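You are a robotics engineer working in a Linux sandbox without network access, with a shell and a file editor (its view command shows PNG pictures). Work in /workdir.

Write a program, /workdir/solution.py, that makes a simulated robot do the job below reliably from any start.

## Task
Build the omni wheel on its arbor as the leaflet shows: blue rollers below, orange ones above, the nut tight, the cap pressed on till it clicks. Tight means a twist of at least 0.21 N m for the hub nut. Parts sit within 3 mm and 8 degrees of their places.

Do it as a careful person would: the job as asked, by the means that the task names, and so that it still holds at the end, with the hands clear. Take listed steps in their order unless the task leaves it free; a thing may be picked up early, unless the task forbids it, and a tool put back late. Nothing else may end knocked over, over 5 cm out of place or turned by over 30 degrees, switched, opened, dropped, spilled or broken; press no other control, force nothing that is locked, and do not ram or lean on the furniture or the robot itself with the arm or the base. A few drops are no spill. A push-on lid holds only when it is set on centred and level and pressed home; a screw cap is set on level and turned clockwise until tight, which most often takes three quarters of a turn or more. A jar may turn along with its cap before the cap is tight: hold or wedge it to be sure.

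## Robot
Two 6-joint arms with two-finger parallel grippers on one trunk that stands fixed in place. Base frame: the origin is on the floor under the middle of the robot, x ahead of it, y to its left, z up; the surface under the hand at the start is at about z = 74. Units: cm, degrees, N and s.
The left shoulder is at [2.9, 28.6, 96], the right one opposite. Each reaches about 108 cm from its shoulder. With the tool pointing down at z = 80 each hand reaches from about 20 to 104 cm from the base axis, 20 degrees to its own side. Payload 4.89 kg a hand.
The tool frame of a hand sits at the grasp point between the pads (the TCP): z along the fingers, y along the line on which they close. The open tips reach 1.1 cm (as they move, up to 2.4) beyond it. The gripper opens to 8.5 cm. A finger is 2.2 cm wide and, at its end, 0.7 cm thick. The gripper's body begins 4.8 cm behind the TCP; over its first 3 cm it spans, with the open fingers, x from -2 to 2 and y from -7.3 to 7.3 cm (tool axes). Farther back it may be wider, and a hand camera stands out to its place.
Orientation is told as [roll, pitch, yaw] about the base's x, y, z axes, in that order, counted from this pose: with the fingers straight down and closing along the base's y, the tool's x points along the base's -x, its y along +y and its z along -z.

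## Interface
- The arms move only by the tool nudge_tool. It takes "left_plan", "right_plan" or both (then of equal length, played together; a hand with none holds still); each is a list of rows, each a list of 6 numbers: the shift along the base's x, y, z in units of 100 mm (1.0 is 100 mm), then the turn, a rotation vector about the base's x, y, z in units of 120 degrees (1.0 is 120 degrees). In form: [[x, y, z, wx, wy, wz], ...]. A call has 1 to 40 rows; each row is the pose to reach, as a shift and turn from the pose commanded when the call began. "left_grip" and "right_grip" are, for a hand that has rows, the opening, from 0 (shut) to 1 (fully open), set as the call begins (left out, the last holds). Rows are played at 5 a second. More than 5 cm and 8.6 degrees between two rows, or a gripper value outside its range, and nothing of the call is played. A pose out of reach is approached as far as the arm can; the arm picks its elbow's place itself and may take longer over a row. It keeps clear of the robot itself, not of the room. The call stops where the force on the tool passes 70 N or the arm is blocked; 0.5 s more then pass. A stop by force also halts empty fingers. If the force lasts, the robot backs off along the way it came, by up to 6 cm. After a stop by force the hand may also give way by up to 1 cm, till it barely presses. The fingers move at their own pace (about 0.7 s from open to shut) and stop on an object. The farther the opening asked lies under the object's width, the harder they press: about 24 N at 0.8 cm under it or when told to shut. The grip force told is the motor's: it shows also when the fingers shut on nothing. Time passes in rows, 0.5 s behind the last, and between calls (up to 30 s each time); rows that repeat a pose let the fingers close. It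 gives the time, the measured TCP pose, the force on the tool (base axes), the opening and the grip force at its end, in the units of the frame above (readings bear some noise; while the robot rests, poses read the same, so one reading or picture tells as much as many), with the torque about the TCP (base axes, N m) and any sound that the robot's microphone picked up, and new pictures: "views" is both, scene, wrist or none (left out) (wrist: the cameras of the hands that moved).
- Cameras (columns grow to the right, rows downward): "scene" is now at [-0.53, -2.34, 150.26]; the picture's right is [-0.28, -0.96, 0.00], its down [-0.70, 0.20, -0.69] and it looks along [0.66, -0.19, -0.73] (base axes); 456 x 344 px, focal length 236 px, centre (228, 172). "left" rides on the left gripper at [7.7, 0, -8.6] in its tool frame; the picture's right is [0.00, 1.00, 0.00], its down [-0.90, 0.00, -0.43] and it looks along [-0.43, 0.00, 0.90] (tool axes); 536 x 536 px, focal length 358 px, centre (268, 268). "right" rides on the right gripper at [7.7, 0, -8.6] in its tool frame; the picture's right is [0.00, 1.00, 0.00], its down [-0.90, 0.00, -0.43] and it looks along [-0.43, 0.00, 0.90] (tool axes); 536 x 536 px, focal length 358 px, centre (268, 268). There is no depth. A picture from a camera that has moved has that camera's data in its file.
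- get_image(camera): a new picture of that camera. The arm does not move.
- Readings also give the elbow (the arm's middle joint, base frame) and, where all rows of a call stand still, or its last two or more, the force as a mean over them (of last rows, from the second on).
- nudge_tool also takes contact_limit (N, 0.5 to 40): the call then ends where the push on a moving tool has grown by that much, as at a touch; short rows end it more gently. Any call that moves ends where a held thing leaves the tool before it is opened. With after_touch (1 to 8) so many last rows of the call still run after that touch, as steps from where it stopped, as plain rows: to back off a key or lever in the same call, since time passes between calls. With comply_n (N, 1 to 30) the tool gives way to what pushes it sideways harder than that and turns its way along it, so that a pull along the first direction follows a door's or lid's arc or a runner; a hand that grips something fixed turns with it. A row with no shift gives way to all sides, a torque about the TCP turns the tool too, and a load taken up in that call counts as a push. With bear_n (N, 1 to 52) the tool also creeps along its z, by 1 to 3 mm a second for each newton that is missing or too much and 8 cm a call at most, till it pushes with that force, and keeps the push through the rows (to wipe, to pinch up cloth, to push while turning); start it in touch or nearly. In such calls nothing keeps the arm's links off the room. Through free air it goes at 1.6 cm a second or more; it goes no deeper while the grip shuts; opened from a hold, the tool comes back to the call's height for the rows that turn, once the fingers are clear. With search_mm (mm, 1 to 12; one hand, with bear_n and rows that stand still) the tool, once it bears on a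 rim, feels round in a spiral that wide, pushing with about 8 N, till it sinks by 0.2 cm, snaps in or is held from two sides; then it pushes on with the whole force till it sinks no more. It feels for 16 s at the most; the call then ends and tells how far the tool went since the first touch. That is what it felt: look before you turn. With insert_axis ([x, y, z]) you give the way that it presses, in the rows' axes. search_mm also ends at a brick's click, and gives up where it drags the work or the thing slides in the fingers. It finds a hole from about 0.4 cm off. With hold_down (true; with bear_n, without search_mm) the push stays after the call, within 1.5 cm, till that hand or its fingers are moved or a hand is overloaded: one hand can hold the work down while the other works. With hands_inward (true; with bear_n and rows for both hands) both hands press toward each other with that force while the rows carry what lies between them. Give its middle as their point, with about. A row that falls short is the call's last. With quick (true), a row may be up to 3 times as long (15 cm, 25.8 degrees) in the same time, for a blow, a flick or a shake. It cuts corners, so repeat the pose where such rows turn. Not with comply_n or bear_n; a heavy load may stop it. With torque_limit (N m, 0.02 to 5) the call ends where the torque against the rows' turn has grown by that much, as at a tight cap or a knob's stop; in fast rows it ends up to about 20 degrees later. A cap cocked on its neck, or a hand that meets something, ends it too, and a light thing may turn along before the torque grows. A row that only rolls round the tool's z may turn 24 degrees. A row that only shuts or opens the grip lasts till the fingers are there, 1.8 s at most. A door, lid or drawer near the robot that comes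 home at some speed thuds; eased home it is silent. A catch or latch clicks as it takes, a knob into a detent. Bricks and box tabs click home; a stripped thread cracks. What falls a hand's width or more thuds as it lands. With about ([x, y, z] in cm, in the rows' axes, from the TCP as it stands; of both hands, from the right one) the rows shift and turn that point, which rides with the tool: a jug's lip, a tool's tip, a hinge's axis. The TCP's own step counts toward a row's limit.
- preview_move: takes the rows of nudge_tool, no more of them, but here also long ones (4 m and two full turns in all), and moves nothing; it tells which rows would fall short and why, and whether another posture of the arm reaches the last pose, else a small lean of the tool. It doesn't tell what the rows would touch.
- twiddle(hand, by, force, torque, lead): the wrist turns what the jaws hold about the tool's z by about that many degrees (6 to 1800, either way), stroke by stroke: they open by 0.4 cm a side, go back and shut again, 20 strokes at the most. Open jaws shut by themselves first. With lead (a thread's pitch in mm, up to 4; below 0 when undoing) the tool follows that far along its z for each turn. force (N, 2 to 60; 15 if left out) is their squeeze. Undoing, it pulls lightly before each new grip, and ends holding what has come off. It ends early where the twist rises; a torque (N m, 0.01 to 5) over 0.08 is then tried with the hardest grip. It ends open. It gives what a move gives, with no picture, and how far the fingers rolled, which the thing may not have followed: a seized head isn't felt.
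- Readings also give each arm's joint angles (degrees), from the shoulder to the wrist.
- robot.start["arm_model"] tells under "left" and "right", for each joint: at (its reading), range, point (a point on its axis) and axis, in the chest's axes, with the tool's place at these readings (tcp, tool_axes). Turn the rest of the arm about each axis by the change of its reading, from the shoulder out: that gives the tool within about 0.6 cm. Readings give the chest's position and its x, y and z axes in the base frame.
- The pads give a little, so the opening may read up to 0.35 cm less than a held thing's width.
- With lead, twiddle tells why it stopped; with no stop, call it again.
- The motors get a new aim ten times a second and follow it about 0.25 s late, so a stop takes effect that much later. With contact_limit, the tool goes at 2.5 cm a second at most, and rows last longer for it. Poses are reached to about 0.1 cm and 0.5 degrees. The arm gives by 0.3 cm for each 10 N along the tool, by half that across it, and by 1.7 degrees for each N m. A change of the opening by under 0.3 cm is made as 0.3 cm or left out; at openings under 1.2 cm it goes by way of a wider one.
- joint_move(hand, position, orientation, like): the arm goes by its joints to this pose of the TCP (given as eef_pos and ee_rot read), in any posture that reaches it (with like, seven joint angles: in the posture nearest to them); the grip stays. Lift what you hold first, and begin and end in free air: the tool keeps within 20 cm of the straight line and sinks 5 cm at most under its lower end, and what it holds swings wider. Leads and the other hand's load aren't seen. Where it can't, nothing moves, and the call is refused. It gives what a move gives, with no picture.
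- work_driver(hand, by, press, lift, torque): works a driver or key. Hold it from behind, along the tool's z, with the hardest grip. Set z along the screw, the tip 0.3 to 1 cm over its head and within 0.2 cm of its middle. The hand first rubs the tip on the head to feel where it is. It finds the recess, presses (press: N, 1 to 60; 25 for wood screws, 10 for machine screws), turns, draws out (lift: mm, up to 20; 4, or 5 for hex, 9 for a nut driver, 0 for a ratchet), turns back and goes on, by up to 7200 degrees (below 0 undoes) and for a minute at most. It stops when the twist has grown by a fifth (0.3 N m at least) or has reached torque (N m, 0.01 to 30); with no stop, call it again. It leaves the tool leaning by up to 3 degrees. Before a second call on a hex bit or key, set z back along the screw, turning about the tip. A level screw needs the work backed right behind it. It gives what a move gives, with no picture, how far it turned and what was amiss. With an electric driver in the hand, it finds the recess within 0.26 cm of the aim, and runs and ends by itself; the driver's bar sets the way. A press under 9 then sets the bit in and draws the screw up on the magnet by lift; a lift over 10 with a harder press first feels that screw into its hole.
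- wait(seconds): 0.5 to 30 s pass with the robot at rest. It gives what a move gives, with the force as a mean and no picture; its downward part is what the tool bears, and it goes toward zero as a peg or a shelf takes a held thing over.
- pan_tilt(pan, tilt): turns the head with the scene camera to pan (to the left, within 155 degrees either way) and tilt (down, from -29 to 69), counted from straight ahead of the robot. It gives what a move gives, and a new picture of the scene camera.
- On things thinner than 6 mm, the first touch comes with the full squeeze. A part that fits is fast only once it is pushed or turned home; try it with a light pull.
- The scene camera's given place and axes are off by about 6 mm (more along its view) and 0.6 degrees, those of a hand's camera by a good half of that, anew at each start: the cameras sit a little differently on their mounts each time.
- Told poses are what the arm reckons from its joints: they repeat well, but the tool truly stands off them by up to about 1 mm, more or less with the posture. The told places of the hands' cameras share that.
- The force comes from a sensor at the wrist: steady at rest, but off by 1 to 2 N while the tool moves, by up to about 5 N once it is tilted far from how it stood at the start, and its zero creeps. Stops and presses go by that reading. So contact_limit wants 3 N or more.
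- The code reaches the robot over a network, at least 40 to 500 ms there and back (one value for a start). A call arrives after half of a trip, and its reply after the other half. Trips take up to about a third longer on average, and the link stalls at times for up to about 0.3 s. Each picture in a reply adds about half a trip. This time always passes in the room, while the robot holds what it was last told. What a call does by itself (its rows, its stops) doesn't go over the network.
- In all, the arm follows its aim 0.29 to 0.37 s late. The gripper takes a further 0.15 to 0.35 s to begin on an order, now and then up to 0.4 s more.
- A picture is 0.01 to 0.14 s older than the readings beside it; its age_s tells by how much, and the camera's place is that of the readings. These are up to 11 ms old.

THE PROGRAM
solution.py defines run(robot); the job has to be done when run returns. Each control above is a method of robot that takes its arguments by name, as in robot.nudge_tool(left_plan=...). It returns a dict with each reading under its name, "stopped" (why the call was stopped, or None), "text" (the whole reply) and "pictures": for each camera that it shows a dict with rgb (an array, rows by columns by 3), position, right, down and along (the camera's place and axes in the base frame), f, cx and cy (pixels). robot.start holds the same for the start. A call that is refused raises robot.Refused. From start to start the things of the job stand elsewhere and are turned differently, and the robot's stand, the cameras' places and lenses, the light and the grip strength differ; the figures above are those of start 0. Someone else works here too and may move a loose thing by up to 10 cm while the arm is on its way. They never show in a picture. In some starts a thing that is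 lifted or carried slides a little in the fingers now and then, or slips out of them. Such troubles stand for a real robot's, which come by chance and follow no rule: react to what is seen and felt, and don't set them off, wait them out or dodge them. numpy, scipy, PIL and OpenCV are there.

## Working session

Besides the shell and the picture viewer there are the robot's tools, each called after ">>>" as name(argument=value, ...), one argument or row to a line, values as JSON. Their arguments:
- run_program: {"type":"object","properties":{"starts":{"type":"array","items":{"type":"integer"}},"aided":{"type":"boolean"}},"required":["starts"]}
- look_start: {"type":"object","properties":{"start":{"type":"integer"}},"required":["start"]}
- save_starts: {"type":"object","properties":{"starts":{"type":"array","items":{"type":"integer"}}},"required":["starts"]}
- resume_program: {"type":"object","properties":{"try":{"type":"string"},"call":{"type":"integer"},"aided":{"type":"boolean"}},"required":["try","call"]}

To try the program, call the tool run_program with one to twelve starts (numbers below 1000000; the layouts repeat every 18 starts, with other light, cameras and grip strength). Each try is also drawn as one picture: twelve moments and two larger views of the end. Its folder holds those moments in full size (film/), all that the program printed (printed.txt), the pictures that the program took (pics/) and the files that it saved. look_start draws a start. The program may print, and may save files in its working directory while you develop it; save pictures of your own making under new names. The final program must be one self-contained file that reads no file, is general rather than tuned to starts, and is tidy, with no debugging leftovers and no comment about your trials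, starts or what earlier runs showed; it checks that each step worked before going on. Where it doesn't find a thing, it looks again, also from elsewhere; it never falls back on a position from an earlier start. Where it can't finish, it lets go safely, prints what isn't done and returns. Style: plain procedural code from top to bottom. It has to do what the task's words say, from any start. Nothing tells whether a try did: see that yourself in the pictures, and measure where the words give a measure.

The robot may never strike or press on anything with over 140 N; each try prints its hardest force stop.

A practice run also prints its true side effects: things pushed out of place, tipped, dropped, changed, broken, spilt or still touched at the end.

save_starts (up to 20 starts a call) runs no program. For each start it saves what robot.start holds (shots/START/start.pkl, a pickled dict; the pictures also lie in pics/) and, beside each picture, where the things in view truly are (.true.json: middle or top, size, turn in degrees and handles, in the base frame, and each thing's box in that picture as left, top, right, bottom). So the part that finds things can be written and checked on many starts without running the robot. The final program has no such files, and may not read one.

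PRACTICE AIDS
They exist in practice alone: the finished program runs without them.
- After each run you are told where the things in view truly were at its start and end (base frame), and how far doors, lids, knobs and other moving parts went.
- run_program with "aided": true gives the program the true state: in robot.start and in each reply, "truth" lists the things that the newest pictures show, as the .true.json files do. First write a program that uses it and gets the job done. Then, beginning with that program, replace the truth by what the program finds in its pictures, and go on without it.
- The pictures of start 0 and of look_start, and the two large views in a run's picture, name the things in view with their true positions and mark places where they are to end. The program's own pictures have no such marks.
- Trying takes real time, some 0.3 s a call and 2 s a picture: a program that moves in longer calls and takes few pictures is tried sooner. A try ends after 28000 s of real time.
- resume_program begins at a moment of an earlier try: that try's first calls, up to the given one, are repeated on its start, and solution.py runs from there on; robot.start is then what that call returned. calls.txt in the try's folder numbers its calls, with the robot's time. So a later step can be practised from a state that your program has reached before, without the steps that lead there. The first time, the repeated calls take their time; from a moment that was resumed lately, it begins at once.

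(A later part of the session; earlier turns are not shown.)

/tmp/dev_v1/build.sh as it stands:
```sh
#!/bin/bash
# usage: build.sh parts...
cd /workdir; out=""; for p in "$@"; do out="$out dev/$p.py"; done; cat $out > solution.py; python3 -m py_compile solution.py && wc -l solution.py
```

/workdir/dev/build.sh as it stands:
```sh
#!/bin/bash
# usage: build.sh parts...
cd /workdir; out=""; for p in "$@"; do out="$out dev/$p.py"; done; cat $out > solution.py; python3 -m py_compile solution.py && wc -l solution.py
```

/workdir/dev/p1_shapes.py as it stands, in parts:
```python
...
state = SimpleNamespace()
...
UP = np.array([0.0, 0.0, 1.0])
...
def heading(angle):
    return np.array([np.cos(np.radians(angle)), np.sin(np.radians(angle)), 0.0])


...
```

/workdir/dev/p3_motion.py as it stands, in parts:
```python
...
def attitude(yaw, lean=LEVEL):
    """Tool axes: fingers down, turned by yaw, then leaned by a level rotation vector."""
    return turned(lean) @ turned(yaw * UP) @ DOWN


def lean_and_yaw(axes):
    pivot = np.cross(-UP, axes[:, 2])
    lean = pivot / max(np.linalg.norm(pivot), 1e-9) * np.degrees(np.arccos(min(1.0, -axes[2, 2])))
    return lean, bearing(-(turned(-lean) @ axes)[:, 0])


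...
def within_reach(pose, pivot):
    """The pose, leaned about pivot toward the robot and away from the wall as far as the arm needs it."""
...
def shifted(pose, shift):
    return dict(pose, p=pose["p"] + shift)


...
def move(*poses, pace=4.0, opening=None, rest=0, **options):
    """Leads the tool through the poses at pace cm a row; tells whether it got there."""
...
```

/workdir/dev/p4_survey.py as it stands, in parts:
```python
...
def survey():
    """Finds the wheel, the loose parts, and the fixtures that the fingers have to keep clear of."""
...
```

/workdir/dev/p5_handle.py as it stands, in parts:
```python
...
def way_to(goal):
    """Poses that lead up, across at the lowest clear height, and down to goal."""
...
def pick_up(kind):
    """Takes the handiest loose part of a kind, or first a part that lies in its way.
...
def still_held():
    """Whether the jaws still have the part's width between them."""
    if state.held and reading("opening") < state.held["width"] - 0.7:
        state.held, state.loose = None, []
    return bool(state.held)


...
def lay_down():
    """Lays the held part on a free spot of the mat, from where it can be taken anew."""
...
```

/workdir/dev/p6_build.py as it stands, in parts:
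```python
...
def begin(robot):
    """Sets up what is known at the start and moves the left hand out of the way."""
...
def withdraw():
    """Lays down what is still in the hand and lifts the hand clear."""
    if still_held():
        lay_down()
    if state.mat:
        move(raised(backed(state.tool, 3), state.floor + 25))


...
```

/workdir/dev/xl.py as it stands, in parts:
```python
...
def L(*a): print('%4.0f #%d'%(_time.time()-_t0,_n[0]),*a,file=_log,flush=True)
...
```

```bash
cd /workdir; cat dev/p6_build.py; cat dev/xc.py dev/xl.py dev/x7.py
```

```text
# ---------------------------------------------------------------- building the wheel

TRIES = 12             # how often a part may be picked up
NUT_TORQUE = 0.3       # N m
PITCH = 1.5            # mm
HEIGHTS = {"carrier": DECK, "cover": 3.65, "washer": 3.95, "nut": 4.95, "cap": 5.78}    # origins over the lower carrier's top


def carry_to(pose, deck):
    """Carries the held part to a pose near the wheel and looks at both.

    Gives the deck as it is seen from there, or None if the part has slid in the fingers or out of them.
    """
    view = look(*way_to(pose))
    if not still_held() or np.abs(held_outline(view) - state.held["outline"]).max() > 4:
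        return None
    above = [thing for thing in state.built if thing["kind"] in ROLLERS and thing["p"][2] > deck["p"][2] - 1]
    return refine(deck, [without(view, above + [absolute(state.held, view)])], [0.05, 0.05, 0.005, 0, 0, 0.7], (4, 3, 2, 2))


def height_over(seat):
    return placed(state.held["p"], read_pose())[2] - seat["p"][2]


def pocket(kind, deck, angle):
    """A roller's seat in the pocket at an angle of a deck, and tool axes that lean away from the stud there."""
    outward = bearing(deck["R"][:, 0]) + angle
    seat = upright(kind, deck["p"] + SEAT_RADIUS * heading(outward) - SEAT_DEPTH * UP, outward + 90)
    return seat, attitude(wrapped(outward + 90, 180), 14 * heading(outward + 90))


def feel_into_pocket(seat, axes):
    """Lowers the held roller till its axle is in the slots, shifting it by where it touches; tells whether it is in."""
    pose = tool_for(seat, axes)
    along, across = iter((0.08, -0.08, 0.16, -0.16, 0.04, -0.04, 0.24, -0.24)), iter((0.2, -0.2, 0.4, -0.4))
    shift = [0.0, 0.0, 0.0]
    while None not in shift and still_held():
        aim = shifted(pose, seat["R"] @ shift)
        move(shifted(aim, 1.5 * UP), pace=0.6)
        move(shifted(aim, -0.15 * UP), pace=0.09, contact_limit=3)
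        height = height_over(seat)
        if height < 0.42:
            return still_held()
        move(shifted(state.tool, UP * (1.5 - height)), pace=0.6)
        if height > 0.85:
            shift[0] = next(along, None)
        else:
            shift[1] = next(across, None)
    return False


def fit_roller(kind, deck, angle):
    for _ in range(TRIES):
        seen = pick_up(kind) and carry_to(shifted(tool_for(*pocket(kind, deck, angle)), 3 * UP), deck)
        if seen and feel_into_pocket(*pocket(kind, seen, angle)):
            let_go()
            state.built.append(pocket(kind, seen, angle)[0])
            return
        if still_held():
            lay_down()
    raise Unfinished(f"one of the {kind} rollers would not go into its pocket")


def look_round(thing):
    """Pictures of a part of the wheel from three sides."""
    yaws = np.copysign(90, lean_and_yaw(state.tool["R"])[1]) * np.array([1, 0, -1])
    return [look(*way_to(viewpoint(thing["p"], 22, yaw, 8 * heading(yaw - 90))), opening=8.5) for yaw in yaws]


def found_in(seat, views):
    """The part as the views show it, if it sits in its seat; else None."""
    thing = refine(seat, views, doubt_about(seat["kind"]), (7, 5, 3, 2, 2))
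    return thing if confirmed(thing, views) and np.abs(thing["p"] - seat["p"]).max() < 0.25 else None


def fill_row(kind, deck, first):
    """Puts a roller into each of a deck's five pockets, the first of which lies at the given angle."""
    earlier, empty = list(state.built), first + 72 * np.arange(5)
    seats = {angle: pocket(kind, deck, angle)[0] for angle in empty}
    for _ in range(4):
        for angle in empty:
            fit_roller(kind, deck, angle)
        views = look_round(deck)
        empty = [angle for angle, seat in seats.items() if not found_in(seat, views)]
        state.built = earlier + [seat for angle, seat in seats.items() if angle not in empty]
        if not empty:
            return
        state.loose = []
    raise Unfinished(f"the {kind} rollers are not all in their pockets")


def lower_onto_stud(kind, deck, stop):
    """Takes a part and lowers it over the stud by touch, until it is less than stop over its seat.

    Gives that seat with the part still in the hand, or None with the hand empty.
    """
    seat = dict(shifted(state.wheel, HEIGHTS[kind] * UP), kind=kind)
    over = UP * (STUD_TOP + SHAPES[kind]["rest"] + 1 - HEIGHTS[kind])
    pose = pick_up(kind) and min((tool_for(seat, attitude(yaw)) for yaw in (0, 45, -45, 90, -90)),
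                                 key=lambda pose: max(*overreach(shifted(pose, over)), 0))
    seen = pose and carry_to(shifted(pose, over - 4 * pose["R"][:, 0] * [1, 1, 0]), deck)
    if seen:
        seat = upright(kind, [*seen["p"][:2], seat["p"][2]], bearing(seen["R"][:, 0]))
        pose = tool_for(seat, pose["R"])
        move(shifted(pose, over), pace=1.5, rest=1)
        for searches in range(4):
            if searches:
                move(state.tool, rest=4, bear_n=10, search_mm=4, insert_axis=[0, 0, -1])
                state.tool = shifted(pose, UP * height_over(seat))
                move(state.tool)
            move(shifted(pose, -0.2 * UP), pace=0.2, contact_limit=3)
            if not still_held() or height_over(seat) < stop:
                return seat if state.held else None
        move(shifted(pose, over), pace=1.0)
    if still_held():
        lay_down()
    return None


def note_built(seat):
    """Takes the hand off a part and looks whether it sits in its seat; gives it as built, or None."""
    let_go(0.7, 6)
    thing = found_in(seat, look_round(seat))
    if thing:
        thing["p"][2] = seat["p"][2]
        state.built.append(thing)
    else:
        state.loose = []
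    return thing


def stack(kind, deck):
    """Puts the middle carrier, the cover or the washer on the wheel; gives it as it lies there."""
    for _ in range(TRIES):
        seat = lower_onto_stud(kind, deck, 0.17 if kind in DISCS else 0.4)
        thing = seat and note_built(seat)
        if thing:
            return thing
    raise Unfinished(f"the {kind} would not go onto the wheel")


def run_nut_down(seat):
    """Screws the held nut on, following its thread but never much below its seat; tells whether it came tight."""
    for _ in range(8):
        move(shifted(state.tool, UP * max(0.0, 0.03 - height_over(seat))))
        by = min(1800, 360 * (height_over(seat) + 0.1) / (PITCH / 10))
        state.reply = state.robot.twiddle(hand="right", by=max(by, 180), force=15, torque=NUT_TORQUE, lead=PITCH)
        state.tool = read_pose()
        if "torque asked" in (state.reply["stopped"] or ""):
            return True
    return False


def screw_on_nut(deck):
    for _ in range(TRIES):
        seat = lower_onto_stud("nut", deck, 1.3)
        if seat:
            tight = run_nut_down(seat)
            if note_built(seat) and tight:
                return
            break
    raise Unfinished("the nut was not screwed down tight")


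def press(force):
    """Bears down with the tool, unless the click has been heard already."""
    if not state.clicked:
        move(state.tool, rest=10, bear_n=force)
        state.tool = read_pose()


def press_on_cap(deck):
    """Presses the cap on with the jaws that hold it and, if it has not clicked then, with the shut finger tips."""
    for _ in range(TRIES):
        state.clicked = False
        seat = lower_onto_stud("cap", deck, 0.8)
        if seat:
            press(35)
        if seat and note_built(seat):
            for force in (35, 50):
                if not state.clicked:
                    move(*way_to({"p": seat["p"] + UP * (CAP + tip_depth(0) + 0.6), "R": DOWN}), opening=0)
                    press(force)
                    move(backed(state.tool, 4), pace=1.0)
            if state.clicked:
                return
            state.built.pop()
            break
    raise Unfinished("the cap was not pressed on till it clicked")


def begin(robot):
    """Sets up what is known at the start and moves the left hand out of the way."""
    start = robot.start
    state.robot, state.reply = robot, start
    state.tool, state.held, state.clicked = read_pose(), None, False
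    state.mat, state.floor = None, 74.2
    state.built, state.loose, state.fixtures, state.failed_grips = [], [], [], []
    state.shoulder = start["chest position"] + start["arm_model"]["right"]["point"][0] @ np.array(start["chest axes"])
    state.lens_place, state.lens_axes = MOUNT_PLACE, MOUNT_AXES
    aside = max(0, 40 - start["left_eef_pos"][1])
    robot.nudge_tool(left_plan=[[0, aside / 100 * step, 0, 0, 0, 0] for step in range(1, 11)])


def withdraw():
    """Lays down what is still in the hand and lifts the hand clear."""
    if still_held():
        lay_down()
    if state.mat:
        move(raised(backed(state.tool, 3), state.floor + 25))


def run(robot):
    begin(robot)
    try:
        survey()
        fill_row("blue", state.wheel, 0)
        carrier = stack("carrier", state.wheel)
        fill_row("orange", carrier, 36)
        cover = stack("cover", carrier)
        stack("washer", cover)
        screw_on_nut(cover)
        press_on_cap(cover)
        print("The wheel is built: the nut is tight and the cap has clicked on.")
    except (Unfinished, robot.Refused) as trouble:
        left = [kind for kind, count in PARTS.items() if sum(thing["kind"] == kind for thing in state.built) < count]
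        print(f"Not finished: {trouble}. Still to be fitted: {', '.join(left)}.")
    withdraw()

import pickle
np.set_printoptions(suppress=True,linewidth=170,precision=3)
def overlay(view,things,zoom=2,half=None):
    im=cv2.resize(np.clip(view['rgb'],0,255).astype(np.uint8),None,fx=zoom,fy=zoom,interpolation=cv2.INTER_CUBIC)
    for t in things:
        pts,n=contour(t,view)
        for u in project(view,pts): cv2.circle(im,tuple(np.round(((u+.5)*zoom-.5)*8).astype(int)),7,(255,0,255),-1,cv2.LINE_AA,3)
    if half:
        c=((project(view,things[0]['p'])+.5)*zoom).astype(int);h=int(half*zoom)
        im=cv2.copyMakeBorder(im,h,h,h,h,0);c=np.clip(c,0,536*zoom-1);im=im[c[1]:c[1]+2*h,c[0]:c[0]+2*h]
    return im
def show(t): return '%s p %s x %s z %s yaw %.1f sup %.2f n %d sc %.2f'%(t['kind'],t['p'].round(3),t['R'][:,0].round(3),t['R'][:,2].round(3),bearing(t['R'][:,0]),t.get('support',-1),t.get('seen',-1),t.get('score',-1))
def sheet(ims,cols,out='view/a.png'):
    ims=list(ims)
    while len(ims)%cols: ims.append(ims[0]*0)
    cv2.imwrite(out,np.vstack([np.hstack(ims[i:i+cols]) for i in range(0,len(ims),cols)])[...,::-1])

import time as _time
_log=open('log.txt','w');_t0=_time.time();_n=[0];_pf=open('Q.pkl','wb')
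def L(*a): print('%4.0f #%d'%(_time.time()-_t0,_n[0]),*a,file=_log,flush=True)
def brief(t):
    if t is None or isinstance(t,bool): return str(t)
    if 'kind' in t:
        ax=t['R'][:,0 if t['kind'] in ROLLERS else 2]
        return '%s %s ax %s yaw %.1f s%.2f n%d'%(t['kind'],t['p'].round(2),ax.round(3),bearing(t['R'][:,0]),t.get('support',-1),t.get('seen',-1))
    if 'p' not in t: return str(t)
    l,y=lean_and_yaw(t['R']);return '%s yaw %.0f lean %s'%(t['p'].round(2),y,l[:2].round(0))+(' o%.1f m%.2f c%.2f'%(t['opening'],t['merit'],t['cost']) if 'merit' in t else '')
class Spy:
    def __init__(s,r): s.r=r;s.start=r.start;s.Refused=r.Refused
    def __getattr__(s,name):
        f=getattr(s.r,name)
        def g(**k):
            _n[0]+=1;r=f(**k);snd=[l for l in r['text'].split('\n') if any(w in l.lower() for w in ('sound','click','thud','heard','crack','out of reach'))]
            if name=='get_image': return r
            if r['stopped'] or snd or name!='nudge_tool' or 'bear_n' in k:
                L('  *',name,{a:b for a,b in k.items() if 'plan' not in a},'stop:',str(r['stopped'])[:110],[x[:200] for x in snd],'F',r['right_contact_force'],'T',r['right_ft_torque'],'o',r['right_opening'])
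            if name!='nudge_tool' or 'bear_n' in k: L('    ',[l[:400] for l in r['text'].split('\n') if not l.startswith(('left_','right_','chest','head','time'))])
            return r
        return g
def _wrap(name,fn):
    f=globals()[name]
    def g(*a,**k):
        r=f(*a,**k);fn(r,*a,**k);return r
    globals()[name]=g
_begin=begin
def begin(robot): _begin(Spy(robot))
_mv=make_view
def make_view(p,o):
    v=_mv(p,o);v['n']=_n[0];pickle.dump((_n[0],dict(p,rgb=cv2.imencode('.jpg',p['rgb'],[cv2.IMWRITE_JPEG_QUALITY,97,cv2.IMWRITE_JPEG_SAMPLING_FACTOR,cv2.IMWRITE_JPEG_SAMPLING_FACTOR_444])[1]),o),_pf);_pf.flush();return v
_wrap('find_wheel',lambda r:L('wheel',brief(state.wheel),'lens',(state.lens_place-MOUNT_PLACE).round(2)))
_wrap('take_stock',lambda r,*a:L('stock',' '.join('%s%s'%(t['kind'][:2],t['p'].round(1)) for t in state.loose)))
_wrap('follow',lambda r,t,v:L('  follow',brief(r),'d',(r['p']-t['p']).round(2)))
_wrap('settled',lambda r,t:L('  fit2',brief(t),'settled',bool(r)))
_wrap('grasp',lambda r,t,g:L('grasp',r,brief(g),'open',float(reading('opening')),'held',brief(state.held)))
_wrap('held_outline',lambda r,v:L('  outline',(r-state.held.get('outline',r)).round(1).ravel()) if 'outline' in state.held else 0)
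_wrap('carry_to',lambda r,p,d:L('carry',brief(r),'d',r and (r['p']-d['p']).round(3),r and round(wrapped(bearing(r['R'][:,0])-bearing(d['R'][:,0])),2)))
_wrap('height_over',lambda r,s:L('  height %.2f'%r,'lat',((placed(state.held['p'],read_pose())-s['p'])@s['R'])[:2].round(2)))
_wrap('lay_down',lambda r:L('LAY DOWN'))
_cf=confirmed
def confirmed(t,v,*a):
    r=_cf(t,v,*a);state.last=t
    if len(v)<4 and not r: L('  UNCONFIRMED',brief(t),has_colour(t,v))
    return r
_wrap('found_in',lambda r,s,v:L('SEATED' if r else 'NOT SEATED',brief(state.last),((state.last['p']-s['p'])@s['R']).round(2)))
for _f in ('survey','fit_roller','fill_row','stack','screw_on_nut'): _wrap(_f,lambda *a:dump())
cv2.setNumThreads(1)
def dump():
    pickle.dump({k:v for k,v in vars(state).items() if k not in('robot','reply')},open('state_%d.pkl'%_n[0],'wb'));L('dump')
def restore(robot,run,n):
    vars(state).update(pickle.load(open('/workdir/runs/%s/state_%d.pkl'%(run,n),'rb')));state.robot,state.reply=Spy(robot),robot.start;_n[0]=n
_take=take
def take(k,g):
    L('take',brief(k),'|',brief(g));return _take(k,g)

def run(robot):
    begin(robot);robot=state.robot;rng=np.random.default_rng(int(abs(robot.start['right_eef_pos'][1])*100))
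    survey();R=[]
    for k in range(7):
        kind=('cap','cap','nut')[k%3]
        try:
            ok=pick_up(kind)
            if not state.held: L('no hold',kind);continue
            lay=state.mat['p']+np.r_[rng.uniform(2,10),rng.choice([-1,1])*rng.uniform(11,16),0]
            hi=shifted(state.tool,0);hi['p']=lay+UP*13
            move(*way_to(hi));d=heading(rng.uniform(0,360))*2
            move(shifted(hi,d),shifted(hi,2*d),shifted(hi,3*d),opening=8.5,pace=2);state.held=None;state.loose=[]
            n0=_n[0];views=overview();take_stock(views,14)
            t=[t for t in state.loose if t['kind']==kind]
            if not t: L('LOST',kind);break
            vs=[look(*way_to(viewpoint(t[0]['p'],24,75))),look(*way_to({'p':t[0]['p']+UP*6.5,'R':DOWN}),opening=3.2)]
            tr=[u for u in robot.r.get_image(camera='right').get('truth',[]) if kind in u['name']];L('DROPPED',brief(t[0]),[(u['centre'],u['tilt'],u['yaw']) for u in tr])
            R.append((kind,t[0],[v['n'] for v in vs],tr));pickle.dump(R,open('R.pkl','wb'))
            if tr and kind=='cap' and tr[0]['tilt']>20: 
                L('toppled')
        except Unfinished as e: L(e);break
```

```bash
cd /workdir; cat > dev/x8.py <<'EOF'

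def run(robot):
    begin(robot);robot=state.robot;rng=np.random.default_rng(int(abs(robot.start['right_eef_pos'][1])*100))
    survey()
    def get(kind):
        for i in range(8):
            ok=pick_up(kind);L('PICK',kind,i,ok)
            if ok: return True
            if still_held(): lay_down()
        return False
    def truth(kind):
        L('TRUTH',[(u['name'],u['centre'],u.get('tilt'),u.get('yaw')) for u in robot.r.get_image(camera='right').get('truth',[]) if kind in u['name']])
    for kind in ('cap','cap','carrier','cap','cover','washer'):
        try:
            if not get(kind): L('GAVE UP',kind);continue
            if kind=='cap': lay=state.mat['p']+np.r_[rng.uniform(2,10),rng.choice([-1,1])*rng.uniform(11,16),0]
            else: lay=state.wheel['p']*[1,1,0]+state.floor*UP+heading(rng.uniform(0,360))*(9.5 if kind!='washer' else 6)
            hi=within_reach({'p':lay+UP*14,'R':attitude(lean_and_yaw(state.tool['R'])[1])},lay+UP*14)
            move(*way_to(hi));d=heading(rng.uniform(0,360))*(2 if kind=='cap' else 0.1)
            move(shifted(hi,d),shifted(hi,2*d),shifted(hi,3*d),opening=8.5,pace=2);state.held=None;state.loose=[]
            L('DROPPED',kind);move(state.tool,rest=5);truth(kind)
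            if not get(kind): L('GAVE UP',kind);continue
            L('RECOVERED',kind);lay_down()
        except Unfinished as e: L('UNFINISHED',e)
    withdraw()
EOF
dev/build.sh p1_shapes p2_vision p3_motion p4_survey p5_handle p6_build xc xl x8
```

```text
1285 solution.py
```

>>> run_program(
  starts=[0,1,2,3],
  aided=true,
)

```text
start 0: the program ran to its end; ended at 559 s after 277 calls; force stops 0; side effects: none; picture: runs/018_start0/film.png
truly, at the start (base frame, cm): middle carrier middle [81.4, -0.4, 75.2], turned 121.0 degrees; wheel cover middle [83.0, -37.3, 75.0], turned -131.0 degrees; blue roller middle [62.7, -12.7, 75.2], turned 166.0 degrees; blue roller middle [89.7, -16.1, 75.2], turned -9.0 degrees; blue roller middle [69.0, -1.0, 75.9], turned 0.0 degrees; blue roller middle [62.0, 7.4, 75.2], turned -153.0 degrees; blue roller middle [86.7, -26.5, 75.2], turned -12.0 degrees; orange roller middle [61.1, 1.5, 75.2], turned -115.0 degrees; orange roller middle [59.1, -33.4, 75.2], turned 90.0 degrees; orange roller middle [70.8, -13.4, 75.2], turned 4.0 degrees; orange roller middle [61.8, -40.0, 75.2], turned -112.0 degrees; orange roller middle [69.7, -17.3, 75.7], turned 177.0 degrees; hub washer middle [61.0, -7.5, 75.5], turned -90.0 degrees; hub nut middle [57.3, -9.3, 74.7], turned 85.0 degrees; hub cap middle [61.1, -18.0, 74.9], turned 113.0 degrees; network module middle [66.5, 36.5, 75.8], turned -90.0 degrees
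truly, at the end (base frame, cm): middle carrier middle [82.2, 2.0, 75.2], turned 162.0 degrees; wheel cover middle [83.6, -36.9, 75.0], turned -126.0 degrees; blue roller middle [62.7, -12.7, 75.2], turned 166.0 degrees; blue roller middle [89.7, -16.1, 75.2], turned -9.0 degrees; blue roller middle [69.0, -1.0, 75.9], turned 0.0 degrees; blue roller middle [62.0, 7.4, 75.2], turned -153.0 degrees; blue roller middle [86.8, -26.2, 75.2], turned -13.0 degrees; orange roller middle [61.1, 1.5, 75.2], turned -115.0 degrees; orange roller middle [59.1, -33.4, 75.2], turned 90.0 degrees; orange roller middle [70.8, -13.7, 75.2], turned -5.0 degrees; orange roller middle [61.8, -40.0, 75.2], turned -112.0 degrees; orange roller middle [69.7, -17.3, 75.7], turned 177.0 degrees; hub washer middle [61.1, -20.5, 74.3], turned 85.0 degrees; hub nut middle [57.3, -9.3, 74.7], turned 85.0 degrees; hub cap middle [76.0, -29.5, 74.9], turned 162.0 degrees; lower carrier middle [80.6, -14.5, 80.1], turned -90.0 degrees

start 1: the program ran to its end; ended at 712 s after 339 calls; force stops 0; side effects: none; picture: runs/018_start1/film.png
truly, at the start (base frame, cm): middle carrier middle [83.1, -9.5, 75.2], turned -32.0 degrees; wheel cover middle [85.2, -49.7, 75.0], turned 179.0 degrees; blue roller middle [79.6, 1.8, 75.2], turned 34.0 degrees; blue roller middle [58.7, -10.3, 75.2], turned 97.0 degrees; blue roller middle [89.0, -34.7, 75.2], turned 138.0 degrees; blue roller middle [78.9, -34.9, 75.2], turned -172.0 degrees; blue roller middle [66.8, -53.1, 75.2], turned 137.0 degrees; orange roller middle [61.7, -23.8, 75.2], turned 146.0 degrees; orange roller middle [61.2, -33.2, 75.2], turned 111.0 degrees; orange roller middle [68.6, -28.3, 75.7],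 turned 144.0 degrees; orange roller middle [62.1, -47.1, 75.2], turned -37.0 degrees; orange roller middle [60.4, -41.6, 75.2], turned -2.0 degrees; hub washer middle [61.0, -17.5, 75.5], turned -90.0 degrees; hub cap middle [76.2, -41.4, 74.9], turned -105.0 degrees; blade fuse middle [73.5, 20.0, 75.9], turned -90.0 degrees; network module middle [66.5, 26.5, 75.8], turned -90.0 degrees
truly, at the end (base frame, cm): middle carrier middle [83.6, -7.9, 75.2], turned 18.0 degrees; wheel cover middle [85.3, -46.9, 75.0], turned 161.0 degrees; blue roller middle [79.6, 1.8, 75.2], turned 34.0 degrees; blue roller middle [58.7, -10.3, 75.2], turned 97.0 degrees; blue roller middle [89.0, -34.7, 75.2], turned 138.0 degrees; orange roller middle [61.7, -23.8, 75.2], turned 146.0 degrees; orange roller middle [68.6, -28.3, 75.7], turned 144.0 degrees; hub washer middle [61.2, -2.0, 74.3], turned -67.0 degrees; cooling fan middle [63.5, 43.5, 77.0], turned -90.0 degrees; network module middle [66.5, 26.5, 75.8], turned -90.0 degrees; blade fuse middle [73.5, 20.0, 75.9], turned -90.0 degrees; processor module middle [73.0, 26.5, 75.8], turned -90.0 degrees; stepper driver middle [66.5, 60.5, 76.1], turned -90.0 degrees; lower carrier middle [80.6, -24.5, 80.1], turned -90.0 degrees; blade fuse middle [80.5, 20.0, 75.9], turned -90.0 degrees; plug-in relay middle [80.5, 26.5, 76.1], turned -90.0 degrees

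start 2: the program ran to its end; ended at 837 s after 344 calls; force stops 0; side effects: none; picture: runs/018_start2/film.png
truly, at the start (base frame, cm): middle carrier middle [87.8, 12.3, 75.2], turned 74.0 degrees; wheel cover middle [85.2, -37.1, 75.0], turned 17.0 degrees; blue roller middle [61.1, 3.7, 75.2], turned 159.0 degrees; blue roller middle [77.1, -23.8, 75.2], turned 17.0 degrees; blue roller middle [59.8, -26.7, 75.2], turned 39.0 degrees; blue roller middle [56.6, -36.7, 75.2], turned -123.0 degrees; blue roller middle [62.2, -14.1, 75.2], turned -100.0 degrees; orange roller middle [56.6, -2.0, 75.2], turned 102.0 degrees; orange roller middle [85.6, -1.2, 75.2], turned 173.0 degrees; orange roller middle [72.1, -44.3, 75.0], turned -10.0 degrees; orange roller middle [69.3, -11.8, 75.7], turned -41.0 degrees; orange roller middle [75.8, -38.1, 75.2], turned -96.0 degrees; hub washer middle [61.0, -7.5, 75.5], turned -90.0 degrees; hub nut middle [78.9, 1.5, 74.7], turned -41.0 degrees; hub cap middle [90.4, -23.3, 74.9], turned 134.0 degrees; lower carrier middle [80.6, -14.5, 80.1], turned -90.0 degrees
truly, at the end (base frame, cm): middle carrier middle [87.0, -19.0, 77.8], turned 94.0 degrees; wheel cover middle [85.2, -32.5, 75.0], turned 18.0 degrees; blue roller middle [61.1, 3.7, 75.2], turned 159.0 degrees; blue roller middle [76.9, -26.1, 75.2], turned -12.0 degrees; blue roller middle [59.8, -26.7, 75.2], turned 39.0 degrees; blue roller middle [56.6, -36.7, 75.2], turned -123.0 degrees; blue roller middle [62.2, -14.1, 75.2], turned -100.0 degrees; orange roller middle [56.6, -2.0, 75.2], turned 102.0 degrees; orange roller middle [85.6, -1.2, 75.2], turned 173.0 degrees; orange roller middle [72.1, -44.3, 75.0],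 turned -10.0 degrees; orange roller middle [69.3, -11.8, 75.7], turned -41.0 degrees; orange roller middle [75.8, -38.1, 75.2], turned -96.0 degrees; hub washer middle [83.7, -10.4, 74.9], turned -98.0 degrees; hub nut middle [78.9, 1.5, 74.7], turned -41.0 degrees; lower carrier middle [80.6, -14.4, 80.1], turned -90.0 degrees; cooling fan middle [63.5, 53.5, 77.0], turned -90.0 degrees

start 3: the program ran to its end; ended at 852 s after 432 calls; force stops 0; side effects: none; picture: runs/018_start3/film.png
truly, at the start (base frame, cm): middle carrier middle [82.6, 3.4, 75.2], turned -72.0 degrees; wheel cover middle [83.1, -46.8, 75.0], turned 13.0 degrees; blue roller middle [61.4, -27.3, 75.2], turned 32.0 degrees; blue roller middle [61.9, -9.7, 75.2], turned -53.0 degrees; blue roller middle [78.6, -11.5, 75.2], turned -5.0 degrees; blue roller middle [80.8, -35.9, 75.2], turned 128.0 degrees; blue roller middle [62.4, -0.7, 75.2], turned -168.0 degrees; orange roller middle [65.0, -44.5, 75.2], turned 107.0 degrees; orange roller middle [61.1, -37.8, 75.2], turned 3.0 degrees; orange roller middle [72.5, -40.3, 75.4], turned 26.0 degrees; orange roller middle [58.0, -49.5, 75.2], turned 175.0 degrees; orange roller middle [64.8, -50.7, 75.2], turned 134.0 degrees; hub washer middle [61.0, -17.5, 75.5], turned -90.0 degrees; hub nut middle [89.9, -29.1, 74.7], turned 166.0 degrees; hub cap middle [86.3, -36.5, 74.9], turned 47.0 degrees; network module middle [66.5, 26.5, 75.8], turned -90.0 degrees
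truly, at the end (base frame, cm): middle carrier middle [79.2, -2.0, 75.2], turned -54.0 degrees; wheel cover middle [91.5, -24.8, 75.6], turned 23.0 degrees; blue roller middle [61.9, -9.7, 75.2], turned -53.0 degrees; blue roller middle [79.3, -40.9, 75.2], turned 178.0 degrees; blue roller middle [62.4, -0.7, 75.2], turned -168.0 degrees; orange roller middle [72.5, -40.3, 75.4], turned 26.0 degrees; hub washer middle [87.0, -43.8, 75.6], turned -137.0 degrees; hub nut middle [89.9, -29.1, 74.7], turned 166.0 degrees; hub cap middle [88.1, -36.4, 74.9], turned 21.0 degrees; lower carrier middle [83.0, -47.2, 78.3], turned -6.0 degrees; cooling fan middle [63.5, 43.5, 77.0], turned -90.0 degrees; network module middle [66.5, 26.5, 75.8], turned -90.0 degrees; processor module middle [73.0, 26.5, 75.8], turned -90.0 degrees; stepper driver middle [66.5, 60.5, 76.1], turned -90.0 degrees; blade fuse middle [73.5, 20.0, 75.9], turned -90.0 degrees; leaflet middle [106.0, -14.4, 87.3], turned -84.0 degrees
```

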